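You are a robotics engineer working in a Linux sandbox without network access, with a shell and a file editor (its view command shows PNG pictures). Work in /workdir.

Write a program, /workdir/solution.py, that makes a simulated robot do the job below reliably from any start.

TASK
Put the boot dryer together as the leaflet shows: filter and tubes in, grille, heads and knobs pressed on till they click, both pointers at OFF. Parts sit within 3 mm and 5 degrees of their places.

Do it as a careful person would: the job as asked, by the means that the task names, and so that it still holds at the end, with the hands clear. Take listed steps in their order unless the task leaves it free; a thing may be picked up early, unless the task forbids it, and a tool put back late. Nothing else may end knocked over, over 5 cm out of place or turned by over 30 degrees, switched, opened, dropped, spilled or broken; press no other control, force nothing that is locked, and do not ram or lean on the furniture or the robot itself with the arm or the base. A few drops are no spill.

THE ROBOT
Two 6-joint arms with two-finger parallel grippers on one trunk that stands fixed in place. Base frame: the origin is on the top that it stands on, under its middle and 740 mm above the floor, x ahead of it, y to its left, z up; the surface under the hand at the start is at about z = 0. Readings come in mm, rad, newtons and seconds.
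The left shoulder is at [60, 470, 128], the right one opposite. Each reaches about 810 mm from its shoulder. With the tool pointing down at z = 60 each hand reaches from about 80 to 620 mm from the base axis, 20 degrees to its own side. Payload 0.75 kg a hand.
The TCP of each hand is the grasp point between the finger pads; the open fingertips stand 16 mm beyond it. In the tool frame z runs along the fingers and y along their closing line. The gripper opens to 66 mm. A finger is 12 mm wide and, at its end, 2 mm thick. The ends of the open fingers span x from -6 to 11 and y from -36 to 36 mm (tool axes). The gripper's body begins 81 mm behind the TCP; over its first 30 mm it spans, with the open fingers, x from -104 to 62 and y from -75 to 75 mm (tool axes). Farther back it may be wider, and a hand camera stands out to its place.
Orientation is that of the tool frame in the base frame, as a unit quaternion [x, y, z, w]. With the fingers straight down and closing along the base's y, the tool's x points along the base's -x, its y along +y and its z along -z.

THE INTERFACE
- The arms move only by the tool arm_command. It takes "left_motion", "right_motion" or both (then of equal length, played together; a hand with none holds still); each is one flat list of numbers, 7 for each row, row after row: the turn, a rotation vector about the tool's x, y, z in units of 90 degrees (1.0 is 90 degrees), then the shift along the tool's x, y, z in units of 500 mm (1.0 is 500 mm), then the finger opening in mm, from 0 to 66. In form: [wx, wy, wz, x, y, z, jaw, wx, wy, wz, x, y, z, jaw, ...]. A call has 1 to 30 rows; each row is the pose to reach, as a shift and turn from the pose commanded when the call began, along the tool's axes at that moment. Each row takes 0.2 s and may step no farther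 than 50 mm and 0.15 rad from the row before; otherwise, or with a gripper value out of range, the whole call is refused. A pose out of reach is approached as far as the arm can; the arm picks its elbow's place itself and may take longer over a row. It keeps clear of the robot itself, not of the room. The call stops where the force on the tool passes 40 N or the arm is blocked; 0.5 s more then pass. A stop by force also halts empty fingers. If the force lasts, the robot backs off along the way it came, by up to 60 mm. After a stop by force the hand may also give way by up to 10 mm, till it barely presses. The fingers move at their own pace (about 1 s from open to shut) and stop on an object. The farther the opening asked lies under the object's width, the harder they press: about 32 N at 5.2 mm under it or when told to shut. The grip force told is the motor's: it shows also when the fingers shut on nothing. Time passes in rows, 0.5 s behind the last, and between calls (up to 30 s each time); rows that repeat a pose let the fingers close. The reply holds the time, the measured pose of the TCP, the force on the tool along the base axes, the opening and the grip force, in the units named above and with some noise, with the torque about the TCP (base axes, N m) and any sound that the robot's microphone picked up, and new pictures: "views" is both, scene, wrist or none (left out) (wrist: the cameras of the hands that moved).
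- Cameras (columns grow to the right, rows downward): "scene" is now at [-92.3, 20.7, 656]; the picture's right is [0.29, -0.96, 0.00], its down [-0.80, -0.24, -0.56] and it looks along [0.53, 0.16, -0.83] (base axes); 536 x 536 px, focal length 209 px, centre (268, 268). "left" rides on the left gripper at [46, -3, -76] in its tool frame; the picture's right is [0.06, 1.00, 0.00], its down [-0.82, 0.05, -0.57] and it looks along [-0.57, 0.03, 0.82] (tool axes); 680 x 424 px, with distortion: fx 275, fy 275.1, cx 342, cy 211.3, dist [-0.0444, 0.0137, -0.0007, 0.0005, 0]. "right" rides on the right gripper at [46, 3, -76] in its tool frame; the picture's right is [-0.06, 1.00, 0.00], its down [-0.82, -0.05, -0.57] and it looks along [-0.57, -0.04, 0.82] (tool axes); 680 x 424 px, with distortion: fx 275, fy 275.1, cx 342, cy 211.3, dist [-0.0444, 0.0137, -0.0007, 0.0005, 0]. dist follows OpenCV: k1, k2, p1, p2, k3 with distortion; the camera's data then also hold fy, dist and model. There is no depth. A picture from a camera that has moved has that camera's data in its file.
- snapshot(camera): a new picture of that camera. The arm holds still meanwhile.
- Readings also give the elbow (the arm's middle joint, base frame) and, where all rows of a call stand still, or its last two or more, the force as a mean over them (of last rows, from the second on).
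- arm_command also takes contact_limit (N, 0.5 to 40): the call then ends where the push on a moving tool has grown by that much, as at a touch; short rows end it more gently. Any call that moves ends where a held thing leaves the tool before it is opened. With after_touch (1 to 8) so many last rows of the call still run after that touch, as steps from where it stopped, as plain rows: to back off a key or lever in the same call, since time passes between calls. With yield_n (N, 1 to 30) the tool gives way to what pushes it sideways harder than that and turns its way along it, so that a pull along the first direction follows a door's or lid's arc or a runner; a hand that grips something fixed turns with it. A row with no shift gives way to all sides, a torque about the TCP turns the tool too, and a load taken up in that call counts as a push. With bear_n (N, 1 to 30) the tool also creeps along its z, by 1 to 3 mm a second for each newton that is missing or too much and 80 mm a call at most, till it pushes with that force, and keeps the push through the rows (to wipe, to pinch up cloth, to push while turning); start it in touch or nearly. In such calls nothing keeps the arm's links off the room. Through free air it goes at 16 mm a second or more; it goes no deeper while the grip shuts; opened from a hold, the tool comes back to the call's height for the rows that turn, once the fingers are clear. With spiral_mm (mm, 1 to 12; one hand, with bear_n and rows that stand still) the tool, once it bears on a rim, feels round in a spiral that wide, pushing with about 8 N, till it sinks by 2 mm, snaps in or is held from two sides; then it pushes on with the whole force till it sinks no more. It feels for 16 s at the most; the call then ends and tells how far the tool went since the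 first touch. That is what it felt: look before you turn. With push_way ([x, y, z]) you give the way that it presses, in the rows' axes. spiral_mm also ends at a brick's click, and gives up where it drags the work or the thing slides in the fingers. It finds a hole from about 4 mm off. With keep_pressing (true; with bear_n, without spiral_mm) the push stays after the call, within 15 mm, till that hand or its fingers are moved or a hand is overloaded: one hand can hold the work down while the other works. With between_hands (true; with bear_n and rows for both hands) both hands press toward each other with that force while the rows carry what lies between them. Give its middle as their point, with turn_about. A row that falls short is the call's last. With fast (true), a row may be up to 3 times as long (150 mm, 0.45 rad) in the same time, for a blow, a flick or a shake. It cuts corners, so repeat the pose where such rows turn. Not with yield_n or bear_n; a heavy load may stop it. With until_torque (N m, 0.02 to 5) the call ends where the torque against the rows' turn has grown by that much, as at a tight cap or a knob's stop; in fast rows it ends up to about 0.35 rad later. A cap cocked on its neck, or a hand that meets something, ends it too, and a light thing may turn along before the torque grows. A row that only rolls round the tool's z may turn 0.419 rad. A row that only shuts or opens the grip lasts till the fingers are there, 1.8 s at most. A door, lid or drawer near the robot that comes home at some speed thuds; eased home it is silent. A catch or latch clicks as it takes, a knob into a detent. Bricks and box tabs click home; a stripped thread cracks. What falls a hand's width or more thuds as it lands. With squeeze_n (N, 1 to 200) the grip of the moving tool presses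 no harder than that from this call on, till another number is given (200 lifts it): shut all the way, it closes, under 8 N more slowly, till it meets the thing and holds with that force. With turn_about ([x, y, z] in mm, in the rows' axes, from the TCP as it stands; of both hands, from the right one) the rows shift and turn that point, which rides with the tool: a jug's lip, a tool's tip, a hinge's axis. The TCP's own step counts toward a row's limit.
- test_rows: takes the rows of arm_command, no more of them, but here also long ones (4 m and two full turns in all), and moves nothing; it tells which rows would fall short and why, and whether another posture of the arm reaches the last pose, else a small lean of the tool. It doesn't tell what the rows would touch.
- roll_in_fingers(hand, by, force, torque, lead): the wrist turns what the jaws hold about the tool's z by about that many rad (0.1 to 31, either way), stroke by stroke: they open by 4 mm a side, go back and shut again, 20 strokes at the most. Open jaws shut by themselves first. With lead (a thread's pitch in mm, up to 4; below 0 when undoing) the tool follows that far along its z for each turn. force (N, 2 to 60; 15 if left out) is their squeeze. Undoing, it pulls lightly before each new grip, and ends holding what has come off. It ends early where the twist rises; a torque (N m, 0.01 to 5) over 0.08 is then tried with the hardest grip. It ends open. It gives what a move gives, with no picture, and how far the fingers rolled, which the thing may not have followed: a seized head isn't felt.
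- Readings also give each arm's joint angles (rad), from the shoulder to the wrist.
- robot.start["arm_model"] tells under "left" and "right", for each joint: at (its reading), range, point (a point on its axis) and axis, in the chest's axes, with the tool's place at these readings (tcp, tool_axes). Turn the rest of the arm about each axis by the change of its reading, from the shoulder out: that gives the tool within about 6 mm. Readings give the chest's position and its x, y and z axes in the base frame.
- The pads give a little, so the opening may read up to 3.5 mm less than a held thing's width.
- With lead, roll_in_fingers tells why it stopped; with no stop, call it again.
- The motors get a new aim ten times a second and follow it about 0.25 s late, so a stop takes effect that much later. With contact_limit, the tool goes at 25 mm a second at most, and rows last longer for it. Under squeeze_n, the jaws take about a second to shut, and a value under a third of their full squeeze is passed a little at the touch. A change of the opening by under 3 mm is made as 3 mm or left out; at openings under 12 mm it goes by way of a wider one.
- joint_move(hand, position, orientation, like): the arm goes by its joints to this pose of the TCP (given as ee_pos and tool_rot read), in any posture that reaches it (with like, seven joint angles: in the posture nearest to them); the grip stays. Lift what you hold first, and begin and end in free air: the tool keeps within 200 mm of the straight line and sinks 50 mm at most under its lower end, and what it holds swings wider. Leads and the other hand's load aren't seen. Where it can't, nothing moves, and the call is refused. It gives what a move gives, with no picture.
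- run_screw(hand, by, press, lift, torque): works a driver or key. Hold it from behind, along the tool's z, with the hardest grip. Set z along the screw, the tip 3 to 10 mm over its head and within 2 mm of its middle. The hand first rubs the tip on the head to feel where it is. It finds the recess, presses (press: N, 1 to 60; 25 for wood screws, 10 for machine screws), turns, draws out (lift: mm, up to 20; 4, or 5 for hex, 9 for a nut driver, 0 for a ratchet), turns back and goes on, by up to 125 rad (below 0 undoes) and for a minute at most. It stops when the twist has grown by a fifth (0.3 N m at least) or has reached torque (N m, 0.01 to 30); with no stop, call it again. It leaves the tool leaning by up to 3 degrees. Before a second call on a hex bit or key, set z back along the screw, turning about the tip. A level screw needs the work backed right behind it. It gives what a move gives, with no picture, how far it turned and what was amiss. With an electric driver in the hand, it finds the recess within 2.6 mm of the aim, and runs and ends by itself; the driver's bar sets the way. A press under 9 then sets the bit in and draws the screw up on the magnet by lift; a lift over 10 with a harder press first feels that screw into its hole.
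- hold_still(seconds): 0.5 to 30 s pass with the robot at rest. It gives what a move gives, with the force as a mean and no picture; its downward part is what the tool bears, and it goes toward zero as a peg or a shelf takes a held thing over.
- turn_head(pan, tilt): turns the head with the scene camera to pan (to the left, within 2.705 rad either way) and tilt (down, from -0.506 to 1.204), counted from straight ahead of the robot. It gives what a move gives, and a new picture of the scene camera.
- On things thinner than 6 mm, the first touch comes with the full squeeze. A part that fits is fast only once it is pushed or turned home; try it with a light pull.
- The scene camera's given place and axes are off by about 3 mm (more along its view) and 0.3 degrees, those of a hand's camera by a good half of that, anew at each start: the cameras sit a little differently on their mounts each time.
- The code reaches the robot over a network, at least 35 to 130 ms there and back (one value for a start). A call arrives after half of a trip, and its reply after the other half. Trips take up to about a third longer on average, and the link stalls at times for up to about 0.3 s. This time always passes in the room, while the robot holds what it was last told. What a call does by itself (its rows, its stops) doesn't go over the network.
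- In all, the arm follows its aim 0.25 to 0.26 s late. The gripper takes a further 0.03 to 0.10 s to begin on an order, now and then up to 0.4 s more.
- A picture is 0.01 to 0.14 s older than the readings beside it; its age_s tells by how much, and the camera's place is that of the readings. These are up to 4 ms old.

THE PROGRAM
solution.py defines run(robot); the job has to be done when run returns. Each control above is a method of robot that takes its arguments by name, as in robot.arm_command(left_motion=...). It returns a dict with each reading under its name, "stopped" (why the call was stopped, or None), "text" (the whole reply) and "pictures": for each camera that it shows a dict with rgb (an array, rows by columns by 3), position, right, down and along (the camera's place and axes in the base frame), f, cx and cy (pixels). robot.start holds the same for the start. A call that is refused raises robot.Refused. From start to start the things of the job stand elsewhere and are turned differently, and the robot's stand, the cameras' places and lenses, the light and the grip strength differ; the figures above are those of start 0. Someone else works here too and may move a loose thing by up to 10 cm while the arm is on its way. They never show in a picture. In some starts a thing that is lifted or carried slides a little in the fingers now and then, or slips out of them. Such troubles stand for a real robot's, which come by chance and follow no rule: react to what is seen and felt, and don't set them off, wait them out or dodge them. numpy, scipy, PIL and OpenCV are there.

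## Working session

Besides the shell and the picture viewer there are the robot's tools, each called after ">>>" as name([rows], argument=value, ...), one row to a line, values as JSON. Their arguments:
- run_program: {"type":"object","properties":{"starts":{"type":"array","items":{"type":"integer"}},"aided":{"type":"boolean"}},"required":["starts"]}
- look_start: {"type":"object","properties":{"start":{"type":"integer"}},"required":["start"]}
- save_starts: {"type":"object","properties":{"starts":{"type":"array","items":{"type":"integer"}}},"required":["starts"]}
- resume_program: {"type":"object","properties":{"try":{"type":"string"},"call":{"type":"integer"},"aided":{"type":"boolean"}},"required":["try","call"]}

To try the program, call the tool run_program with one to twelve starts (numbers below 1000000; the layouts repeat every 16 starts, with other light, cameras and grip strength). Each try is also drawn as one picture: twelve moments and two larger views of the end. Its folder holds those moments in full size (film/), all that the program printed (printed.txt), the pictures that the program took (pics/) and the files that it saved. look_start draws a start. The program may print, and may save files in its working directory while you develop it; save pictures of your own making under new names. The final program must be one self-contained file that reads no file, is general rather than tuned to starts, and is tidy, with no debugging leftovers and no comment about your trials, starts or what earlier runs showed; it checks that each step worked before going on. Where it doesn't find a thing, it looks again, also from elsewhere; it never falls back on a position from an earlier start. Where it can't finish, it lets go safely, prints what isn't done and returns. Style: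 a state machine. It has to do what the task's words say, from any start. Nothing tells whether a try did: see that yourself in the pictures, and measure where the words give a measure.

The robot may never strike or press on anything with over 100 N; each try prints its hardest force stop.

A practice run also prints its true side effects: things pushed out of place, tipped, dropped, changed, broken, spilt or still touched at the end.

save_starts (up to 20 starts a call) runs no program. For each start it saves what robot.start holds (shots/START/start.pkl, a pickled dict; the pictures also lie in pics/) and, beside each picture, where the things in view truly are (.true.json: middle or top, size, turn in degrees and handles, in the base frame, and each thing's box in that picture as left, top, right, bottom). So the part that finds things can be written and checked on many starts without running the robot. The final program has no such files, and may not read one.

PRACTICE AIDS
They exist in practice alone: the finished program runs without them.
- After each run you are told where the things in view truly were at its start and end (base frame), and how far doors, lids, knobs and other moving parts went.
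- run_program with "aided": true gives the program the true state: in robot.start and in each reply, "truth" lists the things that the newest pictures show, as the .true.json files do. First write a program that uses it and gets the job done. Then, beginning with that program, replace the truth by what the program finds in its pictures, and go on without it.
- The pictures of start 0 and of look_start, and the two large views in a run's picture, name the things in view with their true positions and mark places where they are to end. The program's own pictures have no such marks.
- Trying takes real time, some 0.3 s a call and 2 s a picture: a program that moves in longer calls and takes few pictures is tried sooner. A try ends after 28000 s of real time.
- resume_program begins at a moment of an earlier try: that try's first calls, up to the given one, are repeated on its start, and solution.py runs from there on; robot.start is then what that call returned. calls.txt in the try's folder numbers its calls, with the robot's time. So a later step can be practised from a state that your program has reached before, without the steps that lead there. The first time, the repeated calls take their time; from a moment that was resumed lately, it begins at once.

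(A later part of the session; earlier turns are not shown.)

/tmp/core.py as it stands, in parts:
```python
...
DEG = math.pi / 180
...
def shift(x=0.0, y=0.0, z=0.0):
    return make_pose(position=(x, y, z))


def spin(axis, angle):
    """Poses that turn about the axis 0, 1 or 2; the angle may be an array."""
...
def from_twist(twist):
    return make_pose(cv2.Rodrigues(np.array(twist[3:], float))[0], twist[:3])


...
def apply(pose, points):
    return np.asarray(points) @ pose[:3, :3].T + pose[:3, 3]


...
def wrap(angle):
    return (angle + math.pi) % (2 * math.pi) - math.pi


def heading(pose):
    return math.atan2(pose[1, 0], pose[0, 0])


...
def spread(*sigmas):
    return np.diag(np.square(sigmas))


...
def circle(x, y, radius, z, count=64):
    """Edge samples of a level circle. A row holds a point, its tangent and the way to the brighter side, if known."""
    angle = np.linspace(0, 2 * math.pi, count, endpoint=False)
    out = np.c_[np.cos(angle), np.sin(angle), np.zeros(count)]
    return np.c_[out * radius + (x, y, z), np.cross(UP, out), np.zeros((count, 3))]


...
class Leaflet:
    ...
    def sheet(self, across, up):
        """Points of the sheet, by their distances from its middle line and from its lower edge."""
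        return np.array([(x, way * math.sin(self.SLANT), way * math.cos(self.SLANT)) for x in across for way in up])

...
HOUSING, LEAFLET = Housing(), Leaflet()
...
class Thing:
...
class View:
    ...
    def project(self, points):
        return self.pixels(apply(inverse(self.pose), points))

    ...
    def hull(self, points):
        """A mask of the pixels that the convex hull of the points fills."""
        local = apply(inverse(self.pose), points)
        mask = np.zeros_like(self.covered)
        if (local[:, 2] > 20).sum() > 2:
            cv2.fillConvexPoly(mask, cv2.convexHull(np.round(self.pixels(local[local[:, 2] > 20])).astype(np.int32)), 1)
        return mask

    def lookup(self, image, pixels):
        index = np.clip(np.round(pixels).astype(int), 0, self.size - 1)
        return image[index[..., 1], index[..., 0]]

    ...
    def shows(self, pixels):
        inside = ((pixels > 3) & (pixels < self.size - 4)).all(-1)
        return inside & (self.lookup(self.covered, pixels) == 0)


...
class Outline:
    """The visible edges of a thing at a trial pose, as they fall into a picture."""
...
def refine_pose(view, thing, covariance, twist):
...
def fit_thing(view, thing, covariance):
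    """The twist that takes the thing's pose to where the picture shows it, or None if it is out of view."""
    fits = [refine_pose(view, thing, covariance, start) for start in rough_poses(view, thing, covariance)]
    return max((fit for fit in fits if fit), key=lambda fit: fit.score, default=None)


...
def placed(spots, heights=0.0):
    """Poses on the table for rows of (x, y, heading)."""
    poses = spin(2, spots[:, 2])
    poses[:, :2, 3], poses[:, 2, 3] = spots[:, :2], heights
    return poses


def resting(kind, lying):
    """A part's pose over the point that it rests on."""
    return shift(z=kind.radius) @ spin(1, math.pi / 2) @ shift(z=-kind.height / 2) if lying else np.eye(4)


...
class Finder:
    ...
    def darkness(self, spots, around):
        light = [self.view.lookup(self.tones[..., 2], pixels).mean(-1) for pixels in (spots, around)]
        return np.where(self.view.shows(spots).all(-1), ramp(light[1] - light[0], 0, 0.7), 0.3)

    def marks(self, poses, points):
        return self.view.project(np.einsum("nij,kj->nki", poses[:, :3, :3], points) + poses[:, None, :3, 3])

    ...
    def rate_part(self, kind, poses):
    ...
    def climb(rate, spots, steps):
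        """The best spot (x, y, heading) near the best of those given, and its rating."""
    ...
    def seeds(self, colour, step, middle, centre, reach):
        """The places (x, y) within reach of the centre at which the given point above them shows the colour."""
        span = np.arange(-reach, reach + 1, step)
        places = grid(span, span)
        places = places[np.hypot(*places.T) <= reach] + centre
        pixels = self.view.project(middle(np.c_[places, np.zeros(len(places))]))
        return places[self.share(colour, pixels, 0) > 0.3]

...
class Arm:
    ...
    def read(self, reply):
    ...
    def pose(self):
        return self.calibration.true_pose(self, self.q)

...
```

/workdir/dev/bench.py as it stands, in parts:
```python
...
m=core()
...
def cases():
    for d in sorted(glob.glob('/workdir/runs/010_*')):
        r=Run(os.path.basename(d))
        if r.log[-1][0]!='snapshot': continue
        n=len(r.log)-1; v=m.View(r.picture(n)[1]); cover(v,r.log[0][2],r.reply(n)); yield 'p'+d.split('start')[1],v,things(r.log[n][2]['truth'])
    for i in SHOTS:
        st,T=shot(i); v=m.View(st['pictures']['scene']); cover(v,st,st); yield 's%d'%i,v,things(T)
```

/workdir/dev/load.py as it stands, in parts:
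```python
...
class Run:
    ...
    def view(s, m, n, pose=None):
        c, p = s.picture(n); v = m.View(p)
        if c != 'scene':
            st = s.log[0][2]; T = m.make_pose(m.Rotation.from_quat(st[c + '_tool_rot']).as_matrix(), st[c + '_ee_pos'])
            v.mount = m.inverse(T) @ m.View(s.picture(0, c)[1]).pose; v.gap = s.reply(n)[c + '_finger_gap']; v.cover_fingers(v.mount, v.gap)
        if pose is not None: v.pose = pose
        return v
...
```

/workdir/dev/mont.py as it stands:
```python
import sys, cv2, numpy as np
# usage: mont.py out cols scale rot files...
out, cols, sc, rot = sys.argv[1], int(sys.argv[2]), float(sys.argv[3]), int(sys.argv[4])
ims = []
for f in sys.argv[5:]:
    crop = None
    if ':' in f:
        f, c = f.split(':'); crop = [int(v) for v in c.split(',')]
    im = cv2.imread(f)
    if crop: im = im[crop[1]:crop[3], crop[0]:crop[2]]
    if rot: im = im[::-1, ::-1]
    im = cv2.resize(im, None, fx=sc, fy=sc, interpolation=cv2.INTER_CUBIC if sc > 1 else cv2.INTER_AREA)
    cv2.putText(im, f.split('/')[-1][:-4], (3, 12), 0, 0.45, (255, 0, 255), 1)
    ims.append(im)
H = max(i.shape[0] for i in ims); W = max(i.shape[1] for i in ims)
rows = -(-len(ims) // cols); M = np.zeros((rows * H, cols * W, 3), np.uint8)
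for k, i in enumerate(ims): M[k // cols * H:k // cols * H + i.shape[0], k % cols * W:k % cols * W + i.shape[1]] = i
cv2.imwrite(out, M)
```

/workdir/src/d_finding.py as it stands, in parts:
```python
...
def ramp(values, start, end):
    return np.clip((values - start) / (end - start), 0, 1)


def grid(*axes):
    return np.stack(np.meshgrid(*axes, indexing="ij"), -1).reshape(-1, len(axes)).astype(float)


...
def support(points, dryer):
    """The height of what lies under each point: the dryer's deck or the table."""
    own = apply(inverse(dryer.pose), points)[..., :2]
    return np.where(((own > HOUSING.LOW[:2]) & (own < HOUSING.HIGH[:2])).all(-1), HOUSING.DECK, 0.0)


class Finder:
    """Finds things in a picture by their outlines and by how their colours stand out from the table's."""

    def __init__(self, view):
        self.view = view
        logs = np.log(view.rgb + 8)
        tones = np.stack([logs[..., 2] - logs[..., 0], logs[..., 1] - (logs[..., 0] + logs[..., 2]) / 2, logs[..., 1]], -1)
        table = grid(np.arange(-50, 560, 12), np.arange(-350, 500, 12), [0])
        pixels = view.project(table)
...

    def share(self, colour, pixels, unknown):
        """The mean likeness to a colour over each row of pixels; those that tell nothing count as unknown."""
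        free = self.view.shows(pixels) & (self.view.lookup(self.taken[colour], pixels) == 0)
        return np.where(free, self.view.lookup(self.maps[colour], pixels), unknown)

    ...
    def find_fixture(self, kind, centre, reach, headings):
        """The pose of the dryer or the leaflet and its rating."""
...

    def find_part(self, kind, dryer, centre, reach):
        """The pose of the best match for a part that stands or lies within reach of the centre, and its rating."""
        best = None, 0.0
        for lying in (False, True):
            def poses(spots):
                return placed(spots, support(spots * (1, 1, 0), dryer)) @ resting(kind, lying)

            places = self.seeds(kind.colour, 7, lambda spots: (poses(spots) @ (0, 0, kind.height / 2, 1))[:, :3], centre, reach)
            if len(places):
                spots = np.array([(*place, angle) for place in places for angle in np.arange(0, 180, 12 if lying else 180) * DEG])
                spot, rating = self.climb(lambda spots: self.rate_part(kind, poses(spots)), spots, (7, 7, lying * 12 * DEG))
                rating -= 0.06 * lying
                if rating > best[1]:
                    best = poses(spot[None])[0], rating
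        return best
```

```bash
cd /workdir && python3 - <<'EOF'
s=open('src/d_finding.py').read()
a=s.index('class Finder:'); b=s.index('    def share(')
s=s[:a]+'''def silhouette(view, thing):
    if thing.kind is LEAFLET:
        return view.hull(apply(thing.pose, LEAFLET.sheet([-215, 215], [-5, 310])))
    return np.max([view.hull(apply(thing.pose, np.vstack([circle(x, y, radius + 1.5, z, 16)[:, :3] for z in heights])))
                   for x, y, radius, *heights in thing.kind.solids], 0)


class Finder:
    """Finds things in a picture by their outlines and by how their colours stand out from the table's."""
    TABLE = grid(np.arange(-50, 560, 12), np.arange(-350, 500, 12), [0])

    def __init__(self, view, known):
        self.view = view
        self.taken = np.max([view.covered] + [silhouette(view, thing) for thing in known], 0)
        self.dryer = next((thing for thing in known if thing.kind is HOUSING), None)
        housing = np.zeros_like(self.taken)
        if self.dryer:
            housing = view.hull(apply(self.dryer.pose, grid(*zip(HOUSING.LOW - 3, HOUSING.HIGH + 3))))

        red, green, blue = np.moveaxis(np.log((view.rgb + 8) / (330 - view.rgb)), -1, 0)
        tones = np.stack([blue - red, green - (red + blue) / 2, green], -1)
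        pixels = view.project(self.TABLE)
        pixels = pixels[view.shows(pixels) & (view.lookup(self.taken | housing, pixels) == 0)]
        tones -= np.median(view.lookup(tones, pixels) if len(pixels) else tones.reshape(-1, 3), 0)
        plain = np.float32((np.abs(tones) < (0.15, 0.06, 0.7)).all(-1) & (self.taken | housing == 0))[..., None]
        tones -= cv2.GaussianBlur(tones * plain, (0, 0), 20) / (cv2.GaussianBlur(plain, (0, 0), 20)[..., None] + 0.02)
        self.tones = tones * np.float32((2, 2, 1))

        cool, green, light = np.moveaxis(tones, -1, 0)
        neutral = ramp(cool + 0.15 * np.maximum(light, 0), 0.08, 0.22) * ramp(cool, 1.25, 1.0) * ramp(green, 0.25, 0.12)
        deck = np.percentile(light[housing > 0], 60) if housing.any() else 0.0
        self.maps = {"white": neutral * np.where(housing, ramp(light - deck, 0.05, 0.35), ramp(light - cool, -1.6, -1.2)),
                     "black": neutral * np.where(housing, ramp(light - deck, -0.3, -0.6), ramp(light, -0.45, -0.75)),
                     "grey": neutral * ramp(cool, 0.35, 0.5) * ramp(light - cool, -0.4, -0.65),
                     "paper": neutral * (1 - housing),
                     "blue": ramp(cool, 0.8, 1.2) * ramp(green, 0.25, 0.1),
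                     "teal": ramp(cool, 0.5, 0.9) * ramp(green, 0.12, 0.28),
                     "red": ramp(cool, -0.2, -0.5) * ramp(green, -0.25, -0.5),
                     "orange": ramp(cool, -0.1, -0.3) * ramp(green, -0.6, -0.4)}

    def claim(self, thing):
        """Takes a thing's pixels out of the search for others."""
        self.taken |= silhouette(self.view, thing)

'''+s[b:]
s=s.replace("self.view.lookup(self.taken[colour], pixels)","self.view.lookup(self.taken, pixels)")
s=s.replace("def find_part(self, kind, dryer, centre, reach)","def find_part(self, kind, centre, reach)").replace("support(spots * (1, 1, 0), dryer)","support(spots * (1, 1, 0), self.dryer)")
open('src/d_finding.py','w').write(s)
EOF
cat > dev/surveytest.py <<'EOF'
from bench import *
import time
from multiprocessing import Pool
KS=[m.BOOT_HEAD]*2+[m.GLOVE_HEAD]*2+[m.FILTER,m.HEAT_KNOB,m.GRILLE]+[m.BOOT_TUBE]*2+[m.GLOVE_TUBE]*2+[m.TIMER_KNOB]
def one(a):
    name,v,T=a; t0=time.time()
    f=m.Finder(v,[]); P,r=f.find_fixture(m.HOUSING,(300,0),420,np.arange(0,360,8)*m.DEG); d=m.Thing(m.HOUSING,P)
    ft=m.fit_thing(v,d,m.spread(4,4,.1,.001,.001,.02)); d.pose=d.pose@m.from_twist(ft.twist); known=[d]
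    off=d.pose[:3,3]-T[0].pose[:3,3]
    line='%s dryer %.2f m%.2f %.0f %.1f |'%(name,r,ft.matched,np.linalg.norm(off),m.wrap(m.heading(d.pose)-m.heading(T[0].pose))/m.DEG); t1=time.time()
    P,r=m.Finder(v,known).find_fixture(m.LEAFLET,d.pose[:2,3],330,np.arange(0,360,8)*m.DEG); l=m.Thing(m.LEAFLET,P); known.append(l)
    o=[o for o in T if o.kind.name=='leaflet']
    line+=' leaf %.2f %s |'%(r,'%.0f %.0f'%(np.linalg.norm(P[:2,3]-o[0].pose[:2,3]),m.wrap(m.heading(P)-m.heading(o[0].pose))/m.DEG) if o else '?'); t2=time.time()
    f=m.Finder(v,known); missing=list(KS); res={}
    for thr in (.85,.7,.55):
        for k in list(missing):
            P,r=f.find_part(k,(200,0),620)
            if r<thr: continue
            missing.remove(k); t=m.Thing(k,P); f.claim(t); known.append(t); c=m.apply(P,(0,0,k.height/2))
            e,o=min(((np.linalg.norm(c-o.o['centre']-off),j) for j,o in enumerate(T) if o.kind.name==k.name),default=(-1,0))
            bad=e>12 or (abs(P[2,2])<.5)!=(T[o].o['tilt']>45)
            res.setdefault(k.name,[]).append('%2.0f%s'%(r*100,('!%.0f'%e+('L' if abs(P[2,2])<.5 else 'U'))*int(bad)))
    for k in dict.fromkeys(KS): line+=' %s(%2.0f)'%(','.join(res.get(k.name,[])+['--']*missing.count(k)),100*f.find_part(k,(200,0),620)[1])
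    im=cv2.resize(v.rgb[...,::-1].astype(np.uint8)//(1+v.covered[...,None]),None,fx=2,fy=2)
    for t in known:
        if t is not l:
            for p in m.Outline(v,t,t.pose).pixels: cv2.circle(im,tuple(int(x) for x in p*2+1),0,(0,255,0),-1)
    cv2.polylines(im,[np.round(v.project(m.apply(l.pose,m.LEAFLET.sheet([-210,210],[0,306])))[[0,1,3,2]]*2).astype(np.int32)],True,(0,0,255))
    cv2.imwrite(f'/tmp/sv{name}.png',im)
    return line+' t %.0f %.0f %.0f'%(t1-t0,t2-t1,time.time()-t2)
C=[c for c in cases() if len(sys.argv)<2 or any(c[0]==a or (a.endswith('*') and c[0].startswith(a[:-1])) for a in sys.argv[1:])]
def job(i): return one(C[i])
cv2.setNumThreads(1)
print('                                        bootH      gloveH     filt   heat   grille bootT      gloveT     timer')
with Pool(2) as p:
    for l in p.imap(job,range(len(C))): print(l,flush=True)
EOF
cd dev && OMP_NUM_THREADS=1 python3 surveytest.py 'p*' s8 s24 s5 s21 s10 s2 s6 s9
```

```text
                                        bootH      gloveH     filt   heat   grille bootT      gloveT     timer
p0 dryer 0.86 m0.90 10 -0.6 | leaf 0.79 ? | 86,68(51) 107,106( 0) 106(24) 101( 0) 97(79) 74,57!162U(52) 72!200L,73(66) 91(82) t 1 2 13
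p1 dryer 0.95 m0.94 5 -0.6 | leaf 0.87 560 -178 | 105,104(51) 105,103( 0) 106( 0) 106( 0) 88(58) 101,99(57) 86!475U,85(65) 85!616U(64) t 1 2 5
p11 dryer 0.89 m0.90 3 -0.0 | leaf 0.82 ? | 104,101(49) 107,106( 0) 106(21) 101( 0) 101(65) 102,95(56) 86,89(59) 95(65) t 1 2 9
p13 dryer 0.96 m0.94 5 0.3 | leaf 0.79 ? | 105,99(44) 106,106( 0) 106( 0) 99!6L( 0) 89(61) 100,100(51) 101,100(58) 100(58) t 1 2 4
p15 dryer 0.95 m0.90 2 -0.1 | leaf 0.83 ? | 105,97(52) 106,105( 0) 103( 0) 101( 0) 87(64) 101,67(51) 101,88(58) 100(65) t 1 2 4
p3 dryer 0.93 m0.90 6 0.9 | leaf 0.83 ? | 105,102(51) 107,106( 0) 106( 8) 106( 0) 90(62) 99,91!13U(53) 99,98(52) 97(63) t 1 2 5
p4 dryer 0.95 m0.94 4 -0.6 | leaf 0.81 ? | 105,99(45) 106,105( 0) 106( 0) 105( 0) 92(61) 98,96(49) 95,96(57) 95(57) t 1 2 4
p7 dryer 0.93 m0.91 5 0.5 | leaf 0.86 550 -177 | 105,101(52) 106,106( 0) 106( 0) 102( 0) 94(63) 100,92(64) 103,97(72) 100(73) t 1 2 6
s2 dryer 0.71 m0.93 8 0.1 | leaf 0.67 260 98 | 106,103(45) 105,104( 0) 106( 0) 104( 0) 100(57) 92,60!307U(57) 82,75!326U(67) 101(74) t 0 2 5
s5 dryer 0.92 m0.94 7 -0.1 | leaf 0.68 215 82 | 103,94!2L(38) 106,106(24) 106(26) 105( 0) 99(63) 103,66!92L(62) 104,101(67) 99(65) t 1 3 6
s6 dryer 0.93 m0.94 8 -0.5 | leaf 0.70 185 -63 | 104,101(44) 106,106(13) 106(35) 103( 0) 93(86) 100,99(62) 95,90(78) 98(76) t 1 2 7
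s8 dryer 0.90 m0.95 7 -0.3 | leaf 0.85 ? | 102,102(49) 106,105( 0) 106( 0) 105( 0) 94(61) 91,75(65) 98,80(66) 96(69) t 1 2 5
s9 dryer 0.55 m0.25 65 124.2 | leaf 0.65 188 -60 | 105!60U,100!61U(46) 106!64U,72!94U( 0) 106!62U( 0) 102!62U( 0) 100!63U(59) 95!58U,91!63U(57) 77!61U,68!477L(66) 98!63U(74) t 0 2 5
s10 dryer 0.86 m0.93 9 -0.1 | leaf 0.83 29 1 | 104,103(48) 106,106( 0) 106( 0) 102( 0) 89(74) 97!14U,82!14U(51) 96,93(59) 87(58) t 1 2 5
s21 dryer 0.90 m0.90 7 0.1 | leaf 0.65 220 85 | 103,97(41) 106,105(24) 105( 0) 105( 0) 73!17L(63) 90,67!92L(54) 95,83(65) 98(65) t 1 2 5
s24 dryer 0.92 m0.84 12 -0.6 | leaf 0.83 18 -0 | 95,90(59) 106,105( 0) 106( 0) 102( 0) 96(67) 95,72!95L(56) 95,82!92L(63) 94(67) t 1 2 5
```

```bash
cd /workdir && python3 dev/mont.py /tmp/m.png 2 1 0 /tmp/svp0.png:200,200,1000,800 /tmp/svp1.png:100,100,900,900 /tmp/svs24.png:200,200,1000,800 /tmp/svs5.png:100,200,1000,800
```

```text
(no output)
```

View /tmp/m.png

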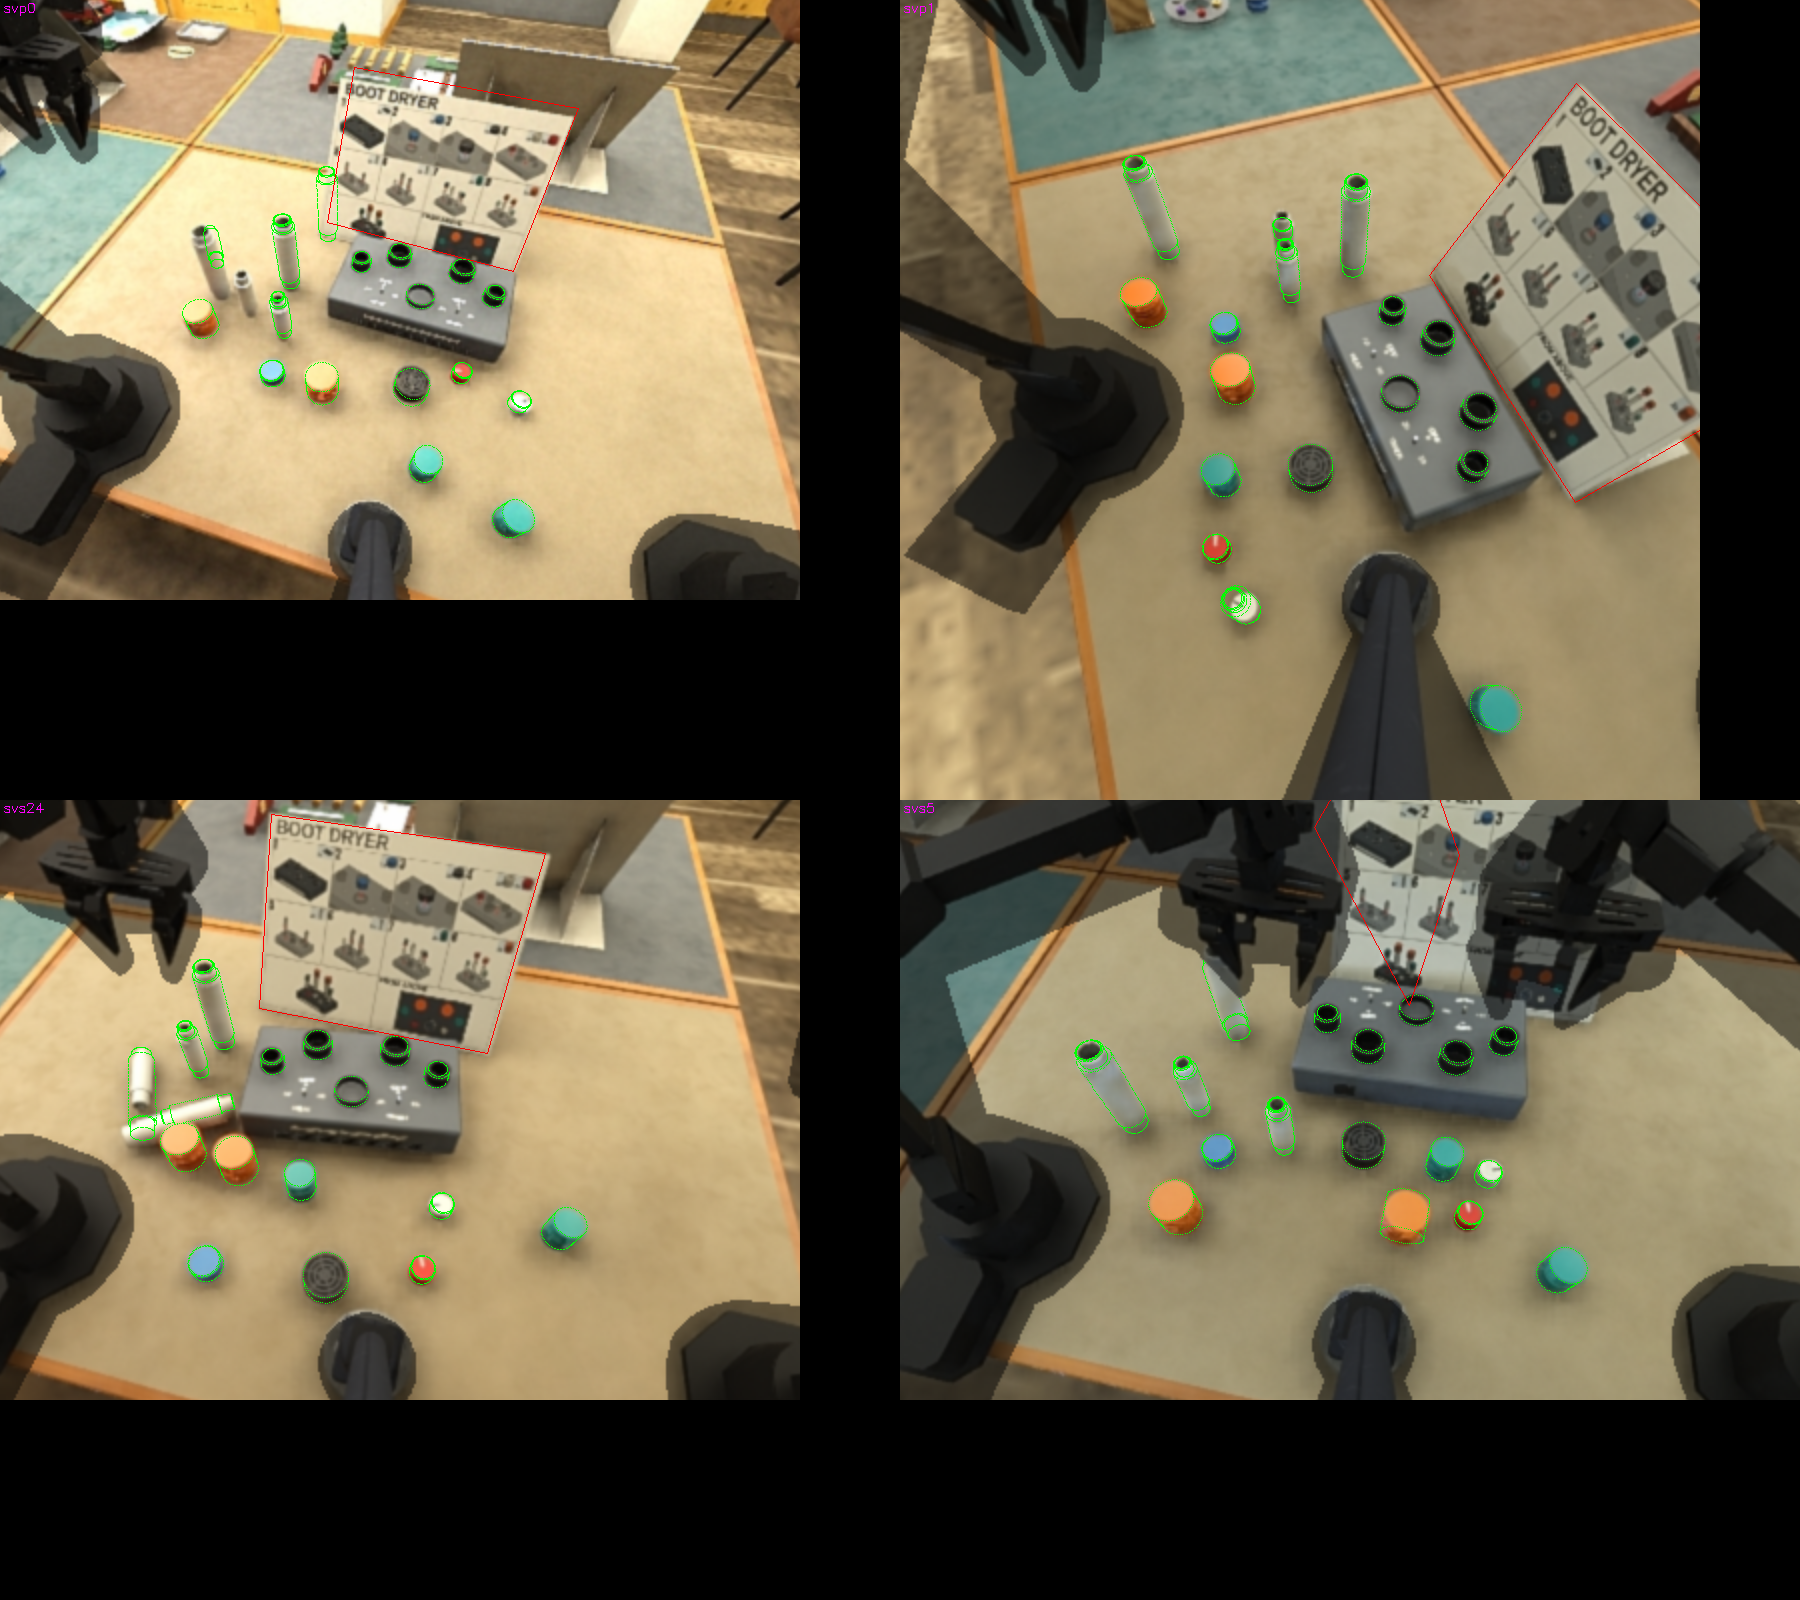

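```bash
cd /workdir && python3 - <<'EOF'
s=open('src/d_finding.py').read()
s=s.replace("ramp(cool + 0.15 * np.maximum(light, 0), 0.08, 0.22)","ramp(cool, 0.07, 0.2)").replace("ramp(light - cool, -1.6, -1.2)","ramp(light, -1.5, -1.0)")
open('src/d_finding.py','w').write(s)
EOF
cat > /tmp/feat.py <<'EOF'
import sys; sys.path.insert(0,'/workdir/dev')
from bench import *
from multiprocessing import Pool
import math
from core import *
KS=[m.BOOT_HEAD,m.GLOVE_HEAD,m.FILTER,m.HEAT_KNOB,m.GRILLE,m.BOOT_TUBE,m.GLOVE_TUBE,m.TIMER_KNOB]
def cands(f,kind,lying,n):
    poses=lambda spots: placed(spots, support(spots * (1, 1, 0), f.dryer)) @ resting(kind, lying)
    places=f.seeds(kind.colour,7,lambda spots:(poses(spots)@(0,0,kind.height/2,1))[:,:3],(200,0),620)
    if not len(places): return
    spots=np.array([(*p,a) for p in places for a in np.arange(0,180,12 if lying else 180)*DEG])
    rate=lambda s:f.rate_part(kind,poses(s)); r=np.concatenate([rate(b) for b in np.array_split(spots,1+len(spots)//4000)])
    for _ in range(n):
        if r.max()<.3: return
        near=np.hypot(*(spots[:,:2]-spots[r.argmax(),:2]).T)<20
        s,rr=f.climb(rate,spots[near][np.argsort(-r[near])[:6]],(7,7,lying*12*DEG)); r[near]=0
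        yield poses(s[None])[0],rr
def one(a):
    name,v,T=a; out=[]
    d=T[0]; ft=m.fit_thing(v,d,m.spread(5,5,.1,.001,.001,.02))
    if ft is None or ft.matched<.6: return out
    off=(d.pose@m.from_twist(ft.twist))[:3,3]-d.pose[:3,3]; v.pose[:3,3]-=off; known=[d]
    o=[o for o in T if o.kind.name=='leaflet' and np.linalg.norm(o.pose[:3,3]-d.pose[:3,3])<330]
    if o: known.append(o[0])
    else:
        P,r=m.Finder(v,known).find_fixture(m.LEAFLET,d.pose[:2,3],330,np.arange(0,360,8)*m.DEG)
        if r<.75: return out
        known.append(m.Thing(m.LEAFLET,P))
    f=m.Finder(v,known); v.blockers=known
    for k in KS:
        for lying in (0,1):
            for P,r in cands(f,k,lying,5 if k.colour=='white' else 3):
                best=None
                for Q in [P]+[P@shift(z=k.height)@spin(1,math.pi)]*lying:
                    t=Thing(k,Q); cov=spread(.3,2,2,.02,.002,.002) if lying else spread(2,2,.3,.002,.002,.002)
                    ft=refine_pose(v,t,cov,np.zeros(6))
                    if ft and (best is None or ft.score>best.score): best=ft
                c=apply(P,(0,0,k.height/2)); same=[o for o in T if o.kind.name==k.name]
                e,j=min(((np.linalg.norm(c-o.o['centre']),j) for j,o in enumerate(same)),default=(999,0))
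                good=e<14 and lying==(same[j].o['tilt']>45)
                mouth=f.darkness(f.marks(P[None],circle(0,0,2,k.height,3)[:,:3]),f.marks(P[None],circle(0,0,k.radius*.85,k.height*.9,8)[:,:3]))[0]
                out.append((name,k.name,lying,good,e,r,best.matched if best else 0,best.score if best else 0,best.count if best else 0,mouth,len(same)))
    return out
C=list(cases())
def job(i): return one(C[i])
cv2.setNumThreads(1)
with Pool(2) as p: R=sum(p.map(job,range(len(C))),[])
pickle.dump(R,open('/tmp/feat.pkl','wb'))
EOF
time OMP_NUM_THREADS=1 python3 /tmp/feat.py; cat > /tmp/feat2.py <<'EOF'
import pickle,numpy as np,cv2
R=pickle.load(open('/tmp/feat.pkl','rb')); ks=list(dict.fromkeys(r[1] for r in R)); ims=[]
for k in ks:
    im=np.full((400,400,3),255,np.uint8)
    for g in range(0,12,2): cv2.line(im,(int(g/10*330),0),(int(g/10*330),400),(220,)*3); cv2.line(im,(0,int(399-g/10*500)),(400,int(399-g/10*500)),(220,)*3)
    for r in R:
        if r[1]==k: cv2.circle(im,(int(r[5]*330),int(399-r[7]*500)),3 if r[0][0]=='p' else 2,((0,160,0),(255,160,0))[r[2]] if r[3] else ((0,0,255),(200,0,200))[r[2]],-1)
    cv2.putText(im,k,(5,20),0,.6,(0,0,0)); ims.append(im)
cv2.imwrite('/tmp/m.png',np.vstack([np.hstack(ims[:4]),np.hstack(ims[4:])]))
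EOF
python3 /tmp/feat2.py
```

```text
real	1m28.518s
user	2m39.286s
sys	0m3.593s
```

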